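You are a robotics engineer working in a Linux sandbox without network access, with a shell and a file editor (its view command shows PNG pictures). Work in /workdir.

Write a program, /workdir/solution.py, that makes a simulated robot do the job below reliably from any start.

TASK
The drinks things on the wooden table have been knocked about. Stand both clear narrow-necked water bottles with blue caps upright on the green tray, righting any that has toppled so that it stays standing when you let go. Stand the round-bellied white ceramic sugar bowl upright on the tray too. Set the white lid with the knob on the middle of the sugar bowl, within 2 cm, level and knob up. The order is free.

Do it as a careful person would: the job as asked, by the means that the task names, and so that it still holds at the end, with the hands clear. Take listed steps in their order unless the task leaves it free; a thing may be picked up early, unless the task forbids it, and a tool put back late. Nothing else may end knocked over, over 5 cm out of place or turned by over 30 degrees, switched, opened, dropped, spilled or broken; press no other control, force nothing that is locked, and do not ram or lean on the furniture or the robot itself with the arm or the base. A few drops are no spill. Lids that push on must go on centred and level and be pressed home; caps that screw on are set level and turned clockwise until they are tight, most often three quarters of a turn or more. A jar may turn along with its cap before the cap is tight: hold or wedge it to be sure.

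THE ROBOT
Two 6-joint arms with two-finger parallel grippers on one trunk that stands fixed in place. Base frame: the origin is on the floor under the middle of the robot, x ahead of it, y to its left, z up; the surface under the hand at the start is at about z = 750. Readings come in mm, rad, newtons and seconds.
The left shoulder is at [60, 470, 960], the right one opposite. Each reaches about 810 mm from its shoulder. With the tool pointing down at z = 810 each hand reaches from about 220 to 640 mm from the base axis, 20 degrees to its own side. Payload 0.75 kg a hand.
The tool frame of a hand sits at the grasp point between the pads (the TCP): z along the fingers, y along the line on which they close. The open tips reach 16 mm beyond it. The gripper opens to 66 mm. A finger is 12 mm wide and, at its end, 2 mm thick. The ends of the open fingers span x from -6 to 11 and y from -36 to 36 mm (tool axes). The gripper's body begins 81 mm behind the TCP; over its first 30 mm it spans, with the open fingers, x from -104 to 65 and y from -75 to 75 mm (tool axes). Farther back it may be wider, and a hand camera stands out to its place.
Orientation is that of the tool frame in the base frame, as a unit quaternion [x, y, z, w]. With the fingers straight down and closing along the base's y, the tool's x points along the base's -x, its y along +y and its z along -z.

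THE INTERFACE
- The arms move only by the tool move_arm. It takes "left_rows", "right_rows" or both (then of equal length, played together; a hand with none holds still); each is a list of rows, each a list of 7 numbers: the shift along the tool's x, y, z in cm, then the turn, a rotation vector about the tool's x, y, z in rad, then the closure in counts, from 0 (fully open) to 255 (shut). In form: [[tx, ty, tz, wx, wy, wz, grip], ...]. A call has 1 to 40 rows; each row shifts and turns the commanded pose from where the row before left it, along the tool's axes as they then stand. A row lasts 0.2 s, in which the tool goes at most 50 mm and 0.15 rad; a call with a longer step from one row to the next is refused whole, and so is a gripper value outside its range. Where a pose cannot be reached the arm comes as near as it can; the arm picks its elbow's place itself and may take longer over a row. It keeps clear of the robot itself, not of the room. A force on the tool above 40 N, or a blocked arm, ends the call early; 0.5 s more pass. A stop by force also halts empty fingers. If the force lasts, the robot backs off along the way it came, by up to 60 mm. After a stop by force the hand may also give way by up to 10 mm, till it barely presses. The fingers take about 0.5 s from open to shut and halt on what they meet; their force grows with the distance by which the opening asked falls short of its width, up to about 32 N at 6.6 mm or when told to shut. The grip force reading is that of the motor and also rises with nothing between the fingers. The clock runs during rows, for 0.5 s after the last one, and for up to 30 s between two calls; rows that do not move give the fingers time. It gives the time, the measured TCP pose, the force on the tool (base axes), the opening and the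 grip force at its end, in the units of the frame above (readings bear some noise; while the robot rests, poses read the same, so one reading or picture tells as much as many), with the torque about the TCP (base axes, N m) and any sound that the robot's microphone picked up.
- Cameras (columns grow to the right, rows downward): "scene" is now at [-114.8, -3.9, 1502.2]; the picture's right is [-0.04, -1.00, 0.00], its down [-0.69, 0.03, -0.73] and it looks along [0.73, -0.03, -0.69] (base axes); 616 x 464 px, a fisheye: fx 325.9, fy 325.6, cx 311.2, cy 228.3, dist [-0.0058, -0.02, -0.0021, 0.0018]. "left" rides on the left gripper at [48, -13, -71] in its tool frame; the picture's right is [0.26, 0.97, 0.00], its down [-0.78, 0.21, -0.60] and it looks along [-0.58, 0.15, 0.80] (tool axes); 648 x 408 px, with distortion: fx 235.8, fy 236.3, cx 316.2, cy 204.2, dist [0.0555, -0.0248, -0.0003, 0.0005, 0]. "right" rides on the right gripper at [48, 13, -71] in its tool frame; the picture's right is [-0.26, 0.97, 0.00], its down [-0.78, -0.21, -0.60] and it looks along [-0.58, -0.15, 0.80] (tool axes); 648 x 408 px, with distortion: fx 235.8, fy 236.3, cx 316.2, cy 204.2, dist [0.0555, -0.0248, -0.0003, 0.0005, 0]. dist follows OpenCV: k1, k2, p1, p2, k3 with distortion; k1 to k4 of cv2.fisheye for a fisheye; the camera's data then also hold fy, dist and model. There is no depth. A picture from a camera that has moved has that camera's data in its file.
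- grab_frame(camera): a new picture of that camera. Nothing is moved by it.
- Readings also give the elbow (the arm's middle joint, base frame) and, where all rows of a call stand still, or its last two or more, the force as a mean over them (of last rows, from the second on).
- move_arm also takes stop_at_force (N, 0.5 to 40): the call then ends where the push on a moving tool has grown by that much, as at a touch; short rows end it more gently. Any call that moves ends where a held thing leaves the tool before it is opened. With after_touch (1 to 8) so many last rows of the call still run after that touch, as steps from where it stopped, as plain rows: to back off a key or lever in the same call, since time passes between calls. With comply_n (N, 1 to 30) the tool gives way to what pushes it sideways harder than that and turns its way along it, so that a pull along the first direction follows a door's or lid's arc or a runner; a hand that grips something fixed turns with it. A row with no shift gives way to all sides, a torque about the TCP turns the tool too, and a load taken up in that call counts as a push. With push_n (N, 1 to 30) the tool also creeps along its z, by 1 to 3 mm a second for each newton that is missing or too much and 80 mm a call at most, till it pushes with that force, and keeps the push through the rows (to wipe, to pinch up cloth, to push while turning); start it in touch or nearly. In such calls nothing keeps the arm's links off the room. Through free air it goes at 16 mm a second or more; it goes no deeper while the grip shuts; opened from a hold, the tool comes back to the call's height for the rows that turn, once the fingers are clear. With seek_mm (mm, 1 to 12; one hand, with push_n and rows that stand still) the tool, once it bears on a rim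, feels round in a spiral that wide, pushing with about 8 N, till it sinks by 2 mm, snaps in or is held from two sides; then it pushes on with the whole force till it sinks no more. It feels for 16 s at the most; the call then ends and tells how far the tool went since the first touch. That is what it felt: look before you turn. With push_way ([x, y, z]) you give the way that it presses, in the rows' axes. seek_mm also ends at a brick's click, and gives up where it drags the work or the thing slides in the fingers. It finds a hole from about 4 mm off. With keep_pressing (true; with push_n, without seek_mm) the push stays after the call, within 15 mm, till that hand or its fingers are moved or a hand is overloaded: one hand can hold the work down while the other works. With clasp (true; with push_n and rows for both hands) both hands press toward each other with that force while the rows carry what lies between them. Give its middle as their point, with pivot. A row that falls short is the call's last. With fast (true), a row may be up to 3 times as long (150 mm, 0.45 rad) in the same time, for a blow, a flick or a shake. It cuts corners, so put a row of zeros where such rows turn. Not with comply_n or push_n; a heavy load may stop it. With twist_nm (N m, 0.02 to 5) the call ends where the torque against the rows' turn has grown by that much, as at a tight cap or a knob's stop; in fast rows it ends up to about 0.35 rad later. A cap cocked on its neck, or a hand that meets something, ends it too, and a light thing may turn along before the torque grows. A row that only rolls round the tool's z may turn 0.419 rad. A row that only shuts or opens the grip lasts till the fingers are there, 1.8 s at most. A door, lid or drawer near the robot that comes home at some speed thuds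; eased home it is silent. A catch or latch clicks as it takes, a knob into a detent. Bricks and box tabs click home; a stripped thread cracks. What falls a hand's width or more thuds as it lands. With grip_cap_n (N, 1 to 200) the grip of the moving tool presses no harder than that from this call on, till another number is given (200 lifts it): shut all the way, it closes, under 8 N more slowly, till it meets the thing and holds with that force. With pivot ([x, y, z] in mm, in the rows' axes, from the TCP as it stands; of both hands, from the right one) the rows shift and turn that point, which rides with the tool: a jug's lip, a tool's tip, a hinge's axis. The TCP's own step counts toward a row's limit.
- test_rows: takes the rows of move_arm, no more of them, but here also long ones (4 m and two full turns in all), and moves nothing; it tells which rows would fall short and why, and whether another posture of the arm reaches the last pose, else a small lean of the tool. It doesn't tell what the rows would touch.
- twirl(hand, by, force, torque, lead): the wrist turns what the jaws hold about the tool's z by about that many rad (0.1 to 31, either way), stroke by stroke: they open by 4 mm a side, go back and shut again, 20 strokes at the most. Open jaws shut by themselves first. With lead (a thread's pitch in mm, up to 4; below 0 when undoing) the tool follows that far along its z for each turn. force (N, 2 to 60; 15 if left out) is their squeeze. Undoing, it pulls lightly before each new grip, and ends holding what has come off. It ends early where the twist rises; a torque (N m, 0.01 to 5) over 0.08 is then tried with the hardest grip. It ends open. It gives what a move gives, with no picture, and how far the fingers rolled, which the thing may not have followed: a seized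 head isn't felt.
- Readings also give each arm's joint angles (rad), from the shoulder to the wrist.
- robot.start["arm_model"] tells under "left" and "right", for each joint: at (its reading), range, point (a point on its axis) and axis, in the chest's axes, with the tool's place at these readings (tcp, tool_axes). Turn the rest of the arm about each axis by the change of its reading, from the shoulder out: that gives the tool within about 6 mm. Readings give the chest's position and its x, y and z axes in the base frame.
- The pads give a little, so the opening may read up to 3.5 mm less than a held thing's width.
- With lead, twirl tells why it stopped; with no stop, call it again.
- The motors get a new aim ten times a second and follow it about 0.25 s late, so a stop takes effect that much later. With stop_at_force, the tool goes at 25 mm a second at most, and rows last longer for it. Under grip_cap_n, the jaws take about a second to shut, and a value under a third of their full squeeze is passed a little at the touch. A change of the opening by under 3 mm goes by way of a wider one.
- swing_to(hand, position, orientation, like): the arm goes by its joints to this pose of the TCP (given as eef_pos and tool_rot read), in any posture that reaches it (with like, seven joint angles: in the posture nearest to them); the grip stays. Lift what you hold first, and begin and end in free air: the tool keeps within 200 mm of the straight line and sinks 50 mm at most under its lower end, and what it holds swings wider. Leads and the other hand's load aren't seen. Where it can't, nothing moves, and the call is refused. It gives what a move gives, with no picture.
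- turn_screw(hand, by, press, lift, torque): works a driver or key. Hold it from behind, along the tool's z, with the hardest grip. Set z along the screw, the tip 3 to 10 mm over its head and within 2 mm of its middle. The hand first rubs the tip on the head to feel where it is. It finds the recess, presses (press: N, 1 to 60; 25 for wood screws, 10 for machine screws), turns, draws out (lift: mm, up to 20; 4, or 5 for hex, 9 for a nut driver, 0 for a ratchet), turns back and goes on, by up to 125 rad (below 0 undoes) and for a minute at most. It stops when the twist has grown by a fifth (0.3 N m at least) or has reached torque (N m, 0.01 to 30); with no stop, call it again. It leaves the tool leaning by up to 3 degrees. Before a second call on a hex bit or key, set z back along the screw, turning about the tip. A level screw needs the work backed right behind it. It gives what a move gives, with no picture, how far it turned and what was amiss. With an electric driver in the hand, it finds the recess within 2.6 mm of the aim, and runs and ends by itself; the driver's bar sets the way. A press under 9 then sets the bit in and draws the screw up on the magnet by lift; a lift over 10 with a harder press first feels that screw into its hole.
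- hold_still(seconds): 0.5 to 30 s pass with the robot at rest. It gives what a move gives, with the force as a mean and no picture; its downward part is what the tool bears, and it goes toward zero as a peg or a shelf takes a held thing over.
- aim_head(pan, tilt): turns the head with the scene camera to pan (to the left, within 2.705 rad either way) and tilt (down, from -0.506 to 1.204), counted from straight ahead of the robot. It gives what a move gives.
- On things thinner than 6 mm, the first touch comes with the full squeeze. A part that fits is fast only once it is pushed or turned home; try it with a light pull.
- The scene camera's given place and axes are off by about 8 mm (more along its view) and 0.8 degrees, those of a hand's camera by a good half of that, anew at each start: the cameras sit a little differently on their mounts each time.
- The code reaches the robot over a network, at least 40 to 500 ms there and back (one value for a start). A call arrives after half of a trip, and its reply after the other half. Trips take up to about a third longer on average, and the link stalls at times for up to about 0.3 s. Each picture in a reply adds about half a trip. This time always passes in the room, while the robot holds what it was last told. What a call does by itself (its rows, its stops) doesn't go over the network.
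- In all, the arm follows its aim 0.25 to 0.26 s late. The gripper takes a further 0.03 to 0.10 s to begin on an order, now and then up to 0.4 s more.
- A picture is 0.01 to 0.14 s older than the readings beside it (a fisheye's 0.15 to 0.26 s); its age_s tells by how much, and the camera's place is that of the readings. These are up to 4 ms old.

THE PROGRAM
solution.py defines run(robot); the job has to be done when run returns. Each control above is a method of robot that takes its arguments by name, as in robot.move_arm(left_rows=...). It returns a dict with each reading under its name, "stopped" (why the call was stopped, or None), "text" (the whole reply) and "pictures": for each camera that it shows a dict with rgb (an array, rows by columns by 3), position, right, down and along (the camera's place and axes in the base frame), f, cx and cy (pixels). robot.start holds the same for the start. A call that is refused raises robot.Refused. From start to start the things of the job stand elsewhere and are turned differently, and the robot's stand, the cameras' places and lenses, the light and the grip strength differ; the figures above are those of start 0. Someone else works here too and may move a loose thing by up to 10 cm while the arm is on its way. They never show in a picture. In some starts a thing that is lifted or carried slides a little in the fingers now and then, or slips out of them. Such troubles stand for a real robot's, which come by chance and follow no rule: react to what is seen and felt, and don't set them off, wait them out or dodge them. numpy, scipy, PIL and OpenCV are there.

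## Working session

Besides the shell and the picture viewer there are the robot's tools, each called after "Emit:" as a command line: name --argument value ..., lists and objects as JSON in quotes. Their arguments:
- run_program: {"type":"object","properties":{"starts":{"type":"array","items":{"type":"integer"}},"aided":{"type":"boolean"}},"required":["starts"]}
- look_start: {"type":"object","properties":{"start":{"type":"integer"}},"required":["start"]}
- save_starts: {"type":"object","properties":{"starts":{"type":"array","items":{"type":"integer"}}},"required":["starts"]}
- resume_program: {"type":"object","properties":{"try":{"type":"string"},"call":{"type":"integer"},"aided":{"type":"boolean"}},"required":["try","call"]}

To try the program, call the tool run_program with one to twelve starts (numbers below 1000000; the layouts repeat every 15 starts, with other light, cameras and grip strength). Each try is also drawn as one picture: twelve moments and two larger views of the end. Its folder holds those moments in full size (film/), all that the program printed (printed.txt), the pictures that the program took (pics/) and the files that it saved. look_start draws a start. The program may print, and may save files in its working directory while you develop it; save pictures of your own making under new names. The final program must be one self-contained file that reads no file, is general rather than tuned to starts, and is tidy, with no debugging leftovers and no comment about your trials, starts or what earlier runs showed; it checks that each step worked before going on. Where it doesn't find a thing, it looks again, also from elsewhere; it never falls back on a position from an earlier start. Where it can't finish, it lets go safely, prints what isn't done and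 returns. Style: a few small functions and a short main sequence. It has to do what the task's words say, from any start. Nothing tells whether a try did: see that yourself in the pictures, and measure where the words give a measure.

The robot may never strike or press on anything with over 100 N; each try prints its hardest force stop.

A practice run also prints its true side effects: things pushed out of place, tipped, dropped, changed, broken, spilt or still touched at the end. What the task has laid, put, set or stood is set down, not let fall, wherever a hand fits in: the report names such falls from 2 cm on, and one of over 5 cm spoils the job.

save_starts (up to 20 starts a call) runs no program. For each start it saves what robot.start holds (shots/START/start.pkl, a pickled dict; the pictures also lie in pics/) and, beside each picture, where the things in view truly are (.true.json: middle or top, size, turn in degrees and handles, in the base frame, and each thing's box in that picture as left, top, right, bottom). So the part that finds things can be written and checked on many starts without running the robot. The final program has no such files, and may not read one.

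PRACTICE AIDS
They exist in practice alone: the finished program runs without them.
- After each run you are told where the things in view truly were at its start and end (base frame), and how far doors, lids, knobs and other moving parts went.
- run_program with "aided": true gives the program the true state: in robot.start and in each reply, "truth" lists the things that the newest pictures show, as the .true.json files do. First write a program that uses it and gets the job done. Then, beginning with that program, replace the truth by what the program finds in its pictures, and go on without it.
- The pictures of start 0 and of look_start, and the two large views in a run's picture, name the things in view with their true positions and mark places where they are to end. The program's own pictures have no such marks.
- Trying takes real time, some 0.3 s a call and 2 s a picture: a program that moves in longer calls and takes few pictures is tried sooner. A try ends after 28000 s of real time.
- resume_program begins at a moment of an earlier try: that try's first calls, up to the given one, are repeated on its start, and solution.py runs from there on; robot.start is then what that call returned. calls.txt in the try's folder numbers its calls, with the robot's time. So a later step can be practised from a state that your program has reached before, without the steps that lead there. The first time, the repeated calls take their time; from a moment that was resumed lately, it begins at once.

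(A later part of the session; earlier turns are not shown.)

View /workdir/dev/inc716.png

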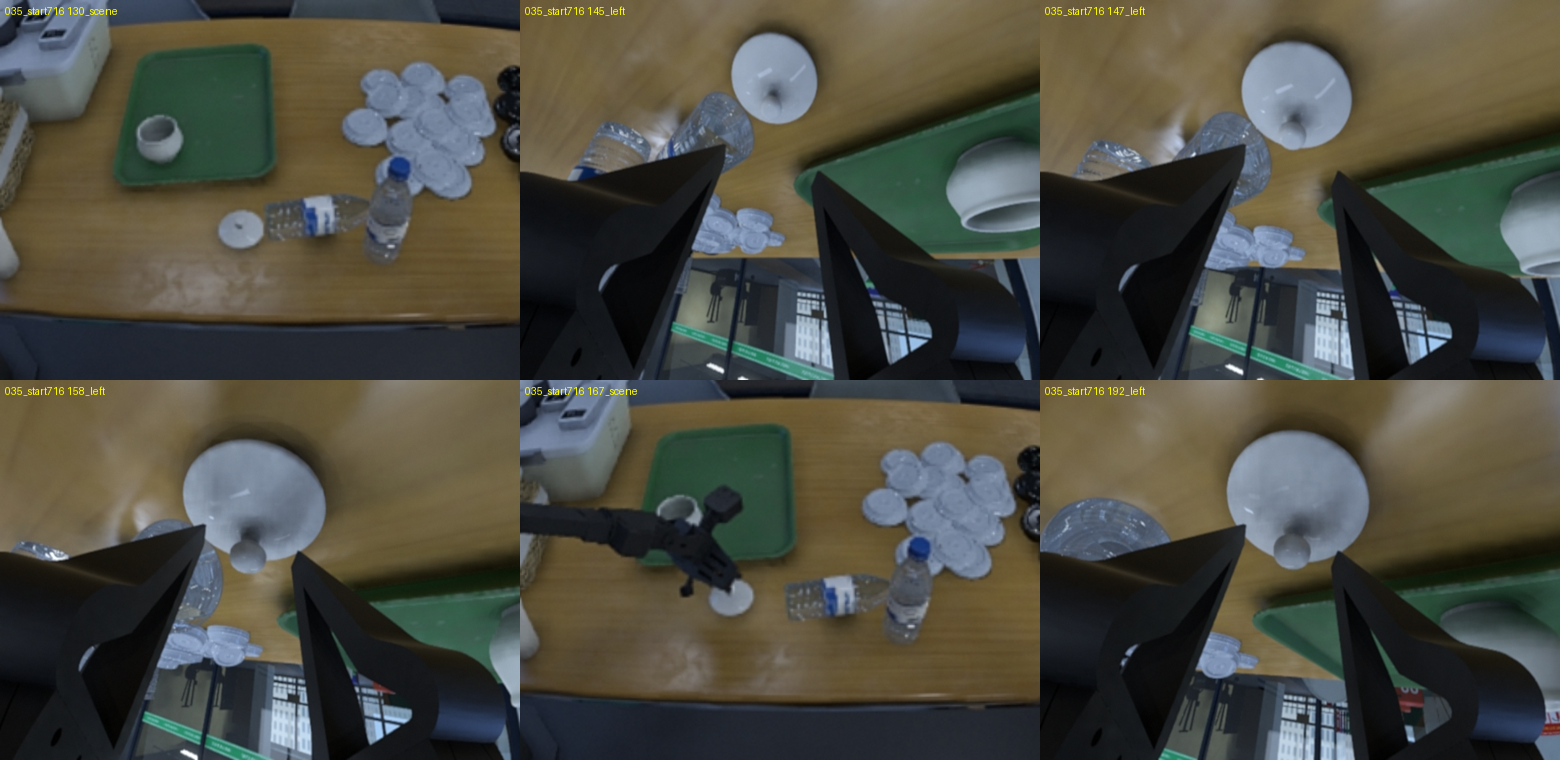

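View /workdir/dev/inc700.png

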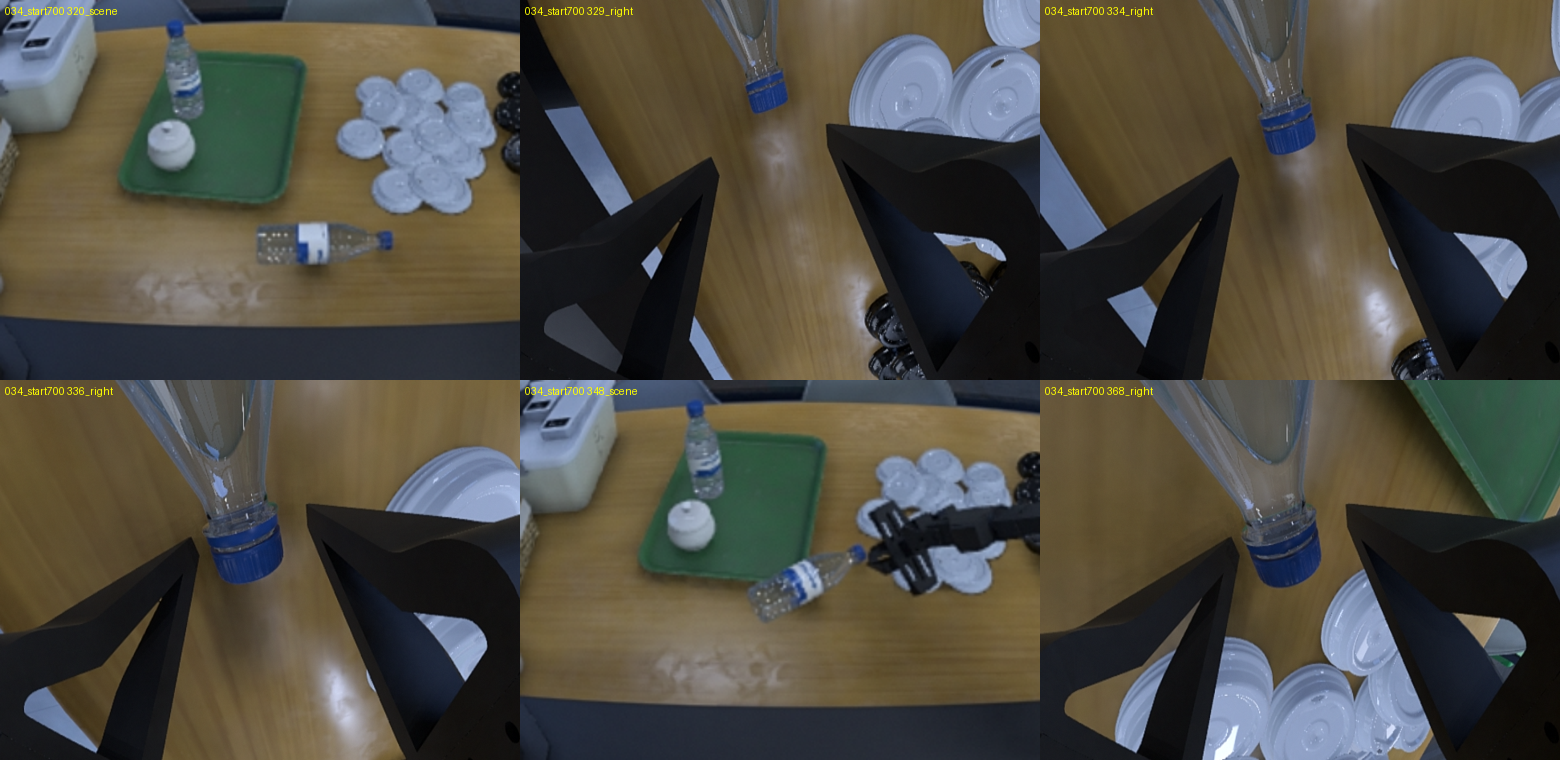

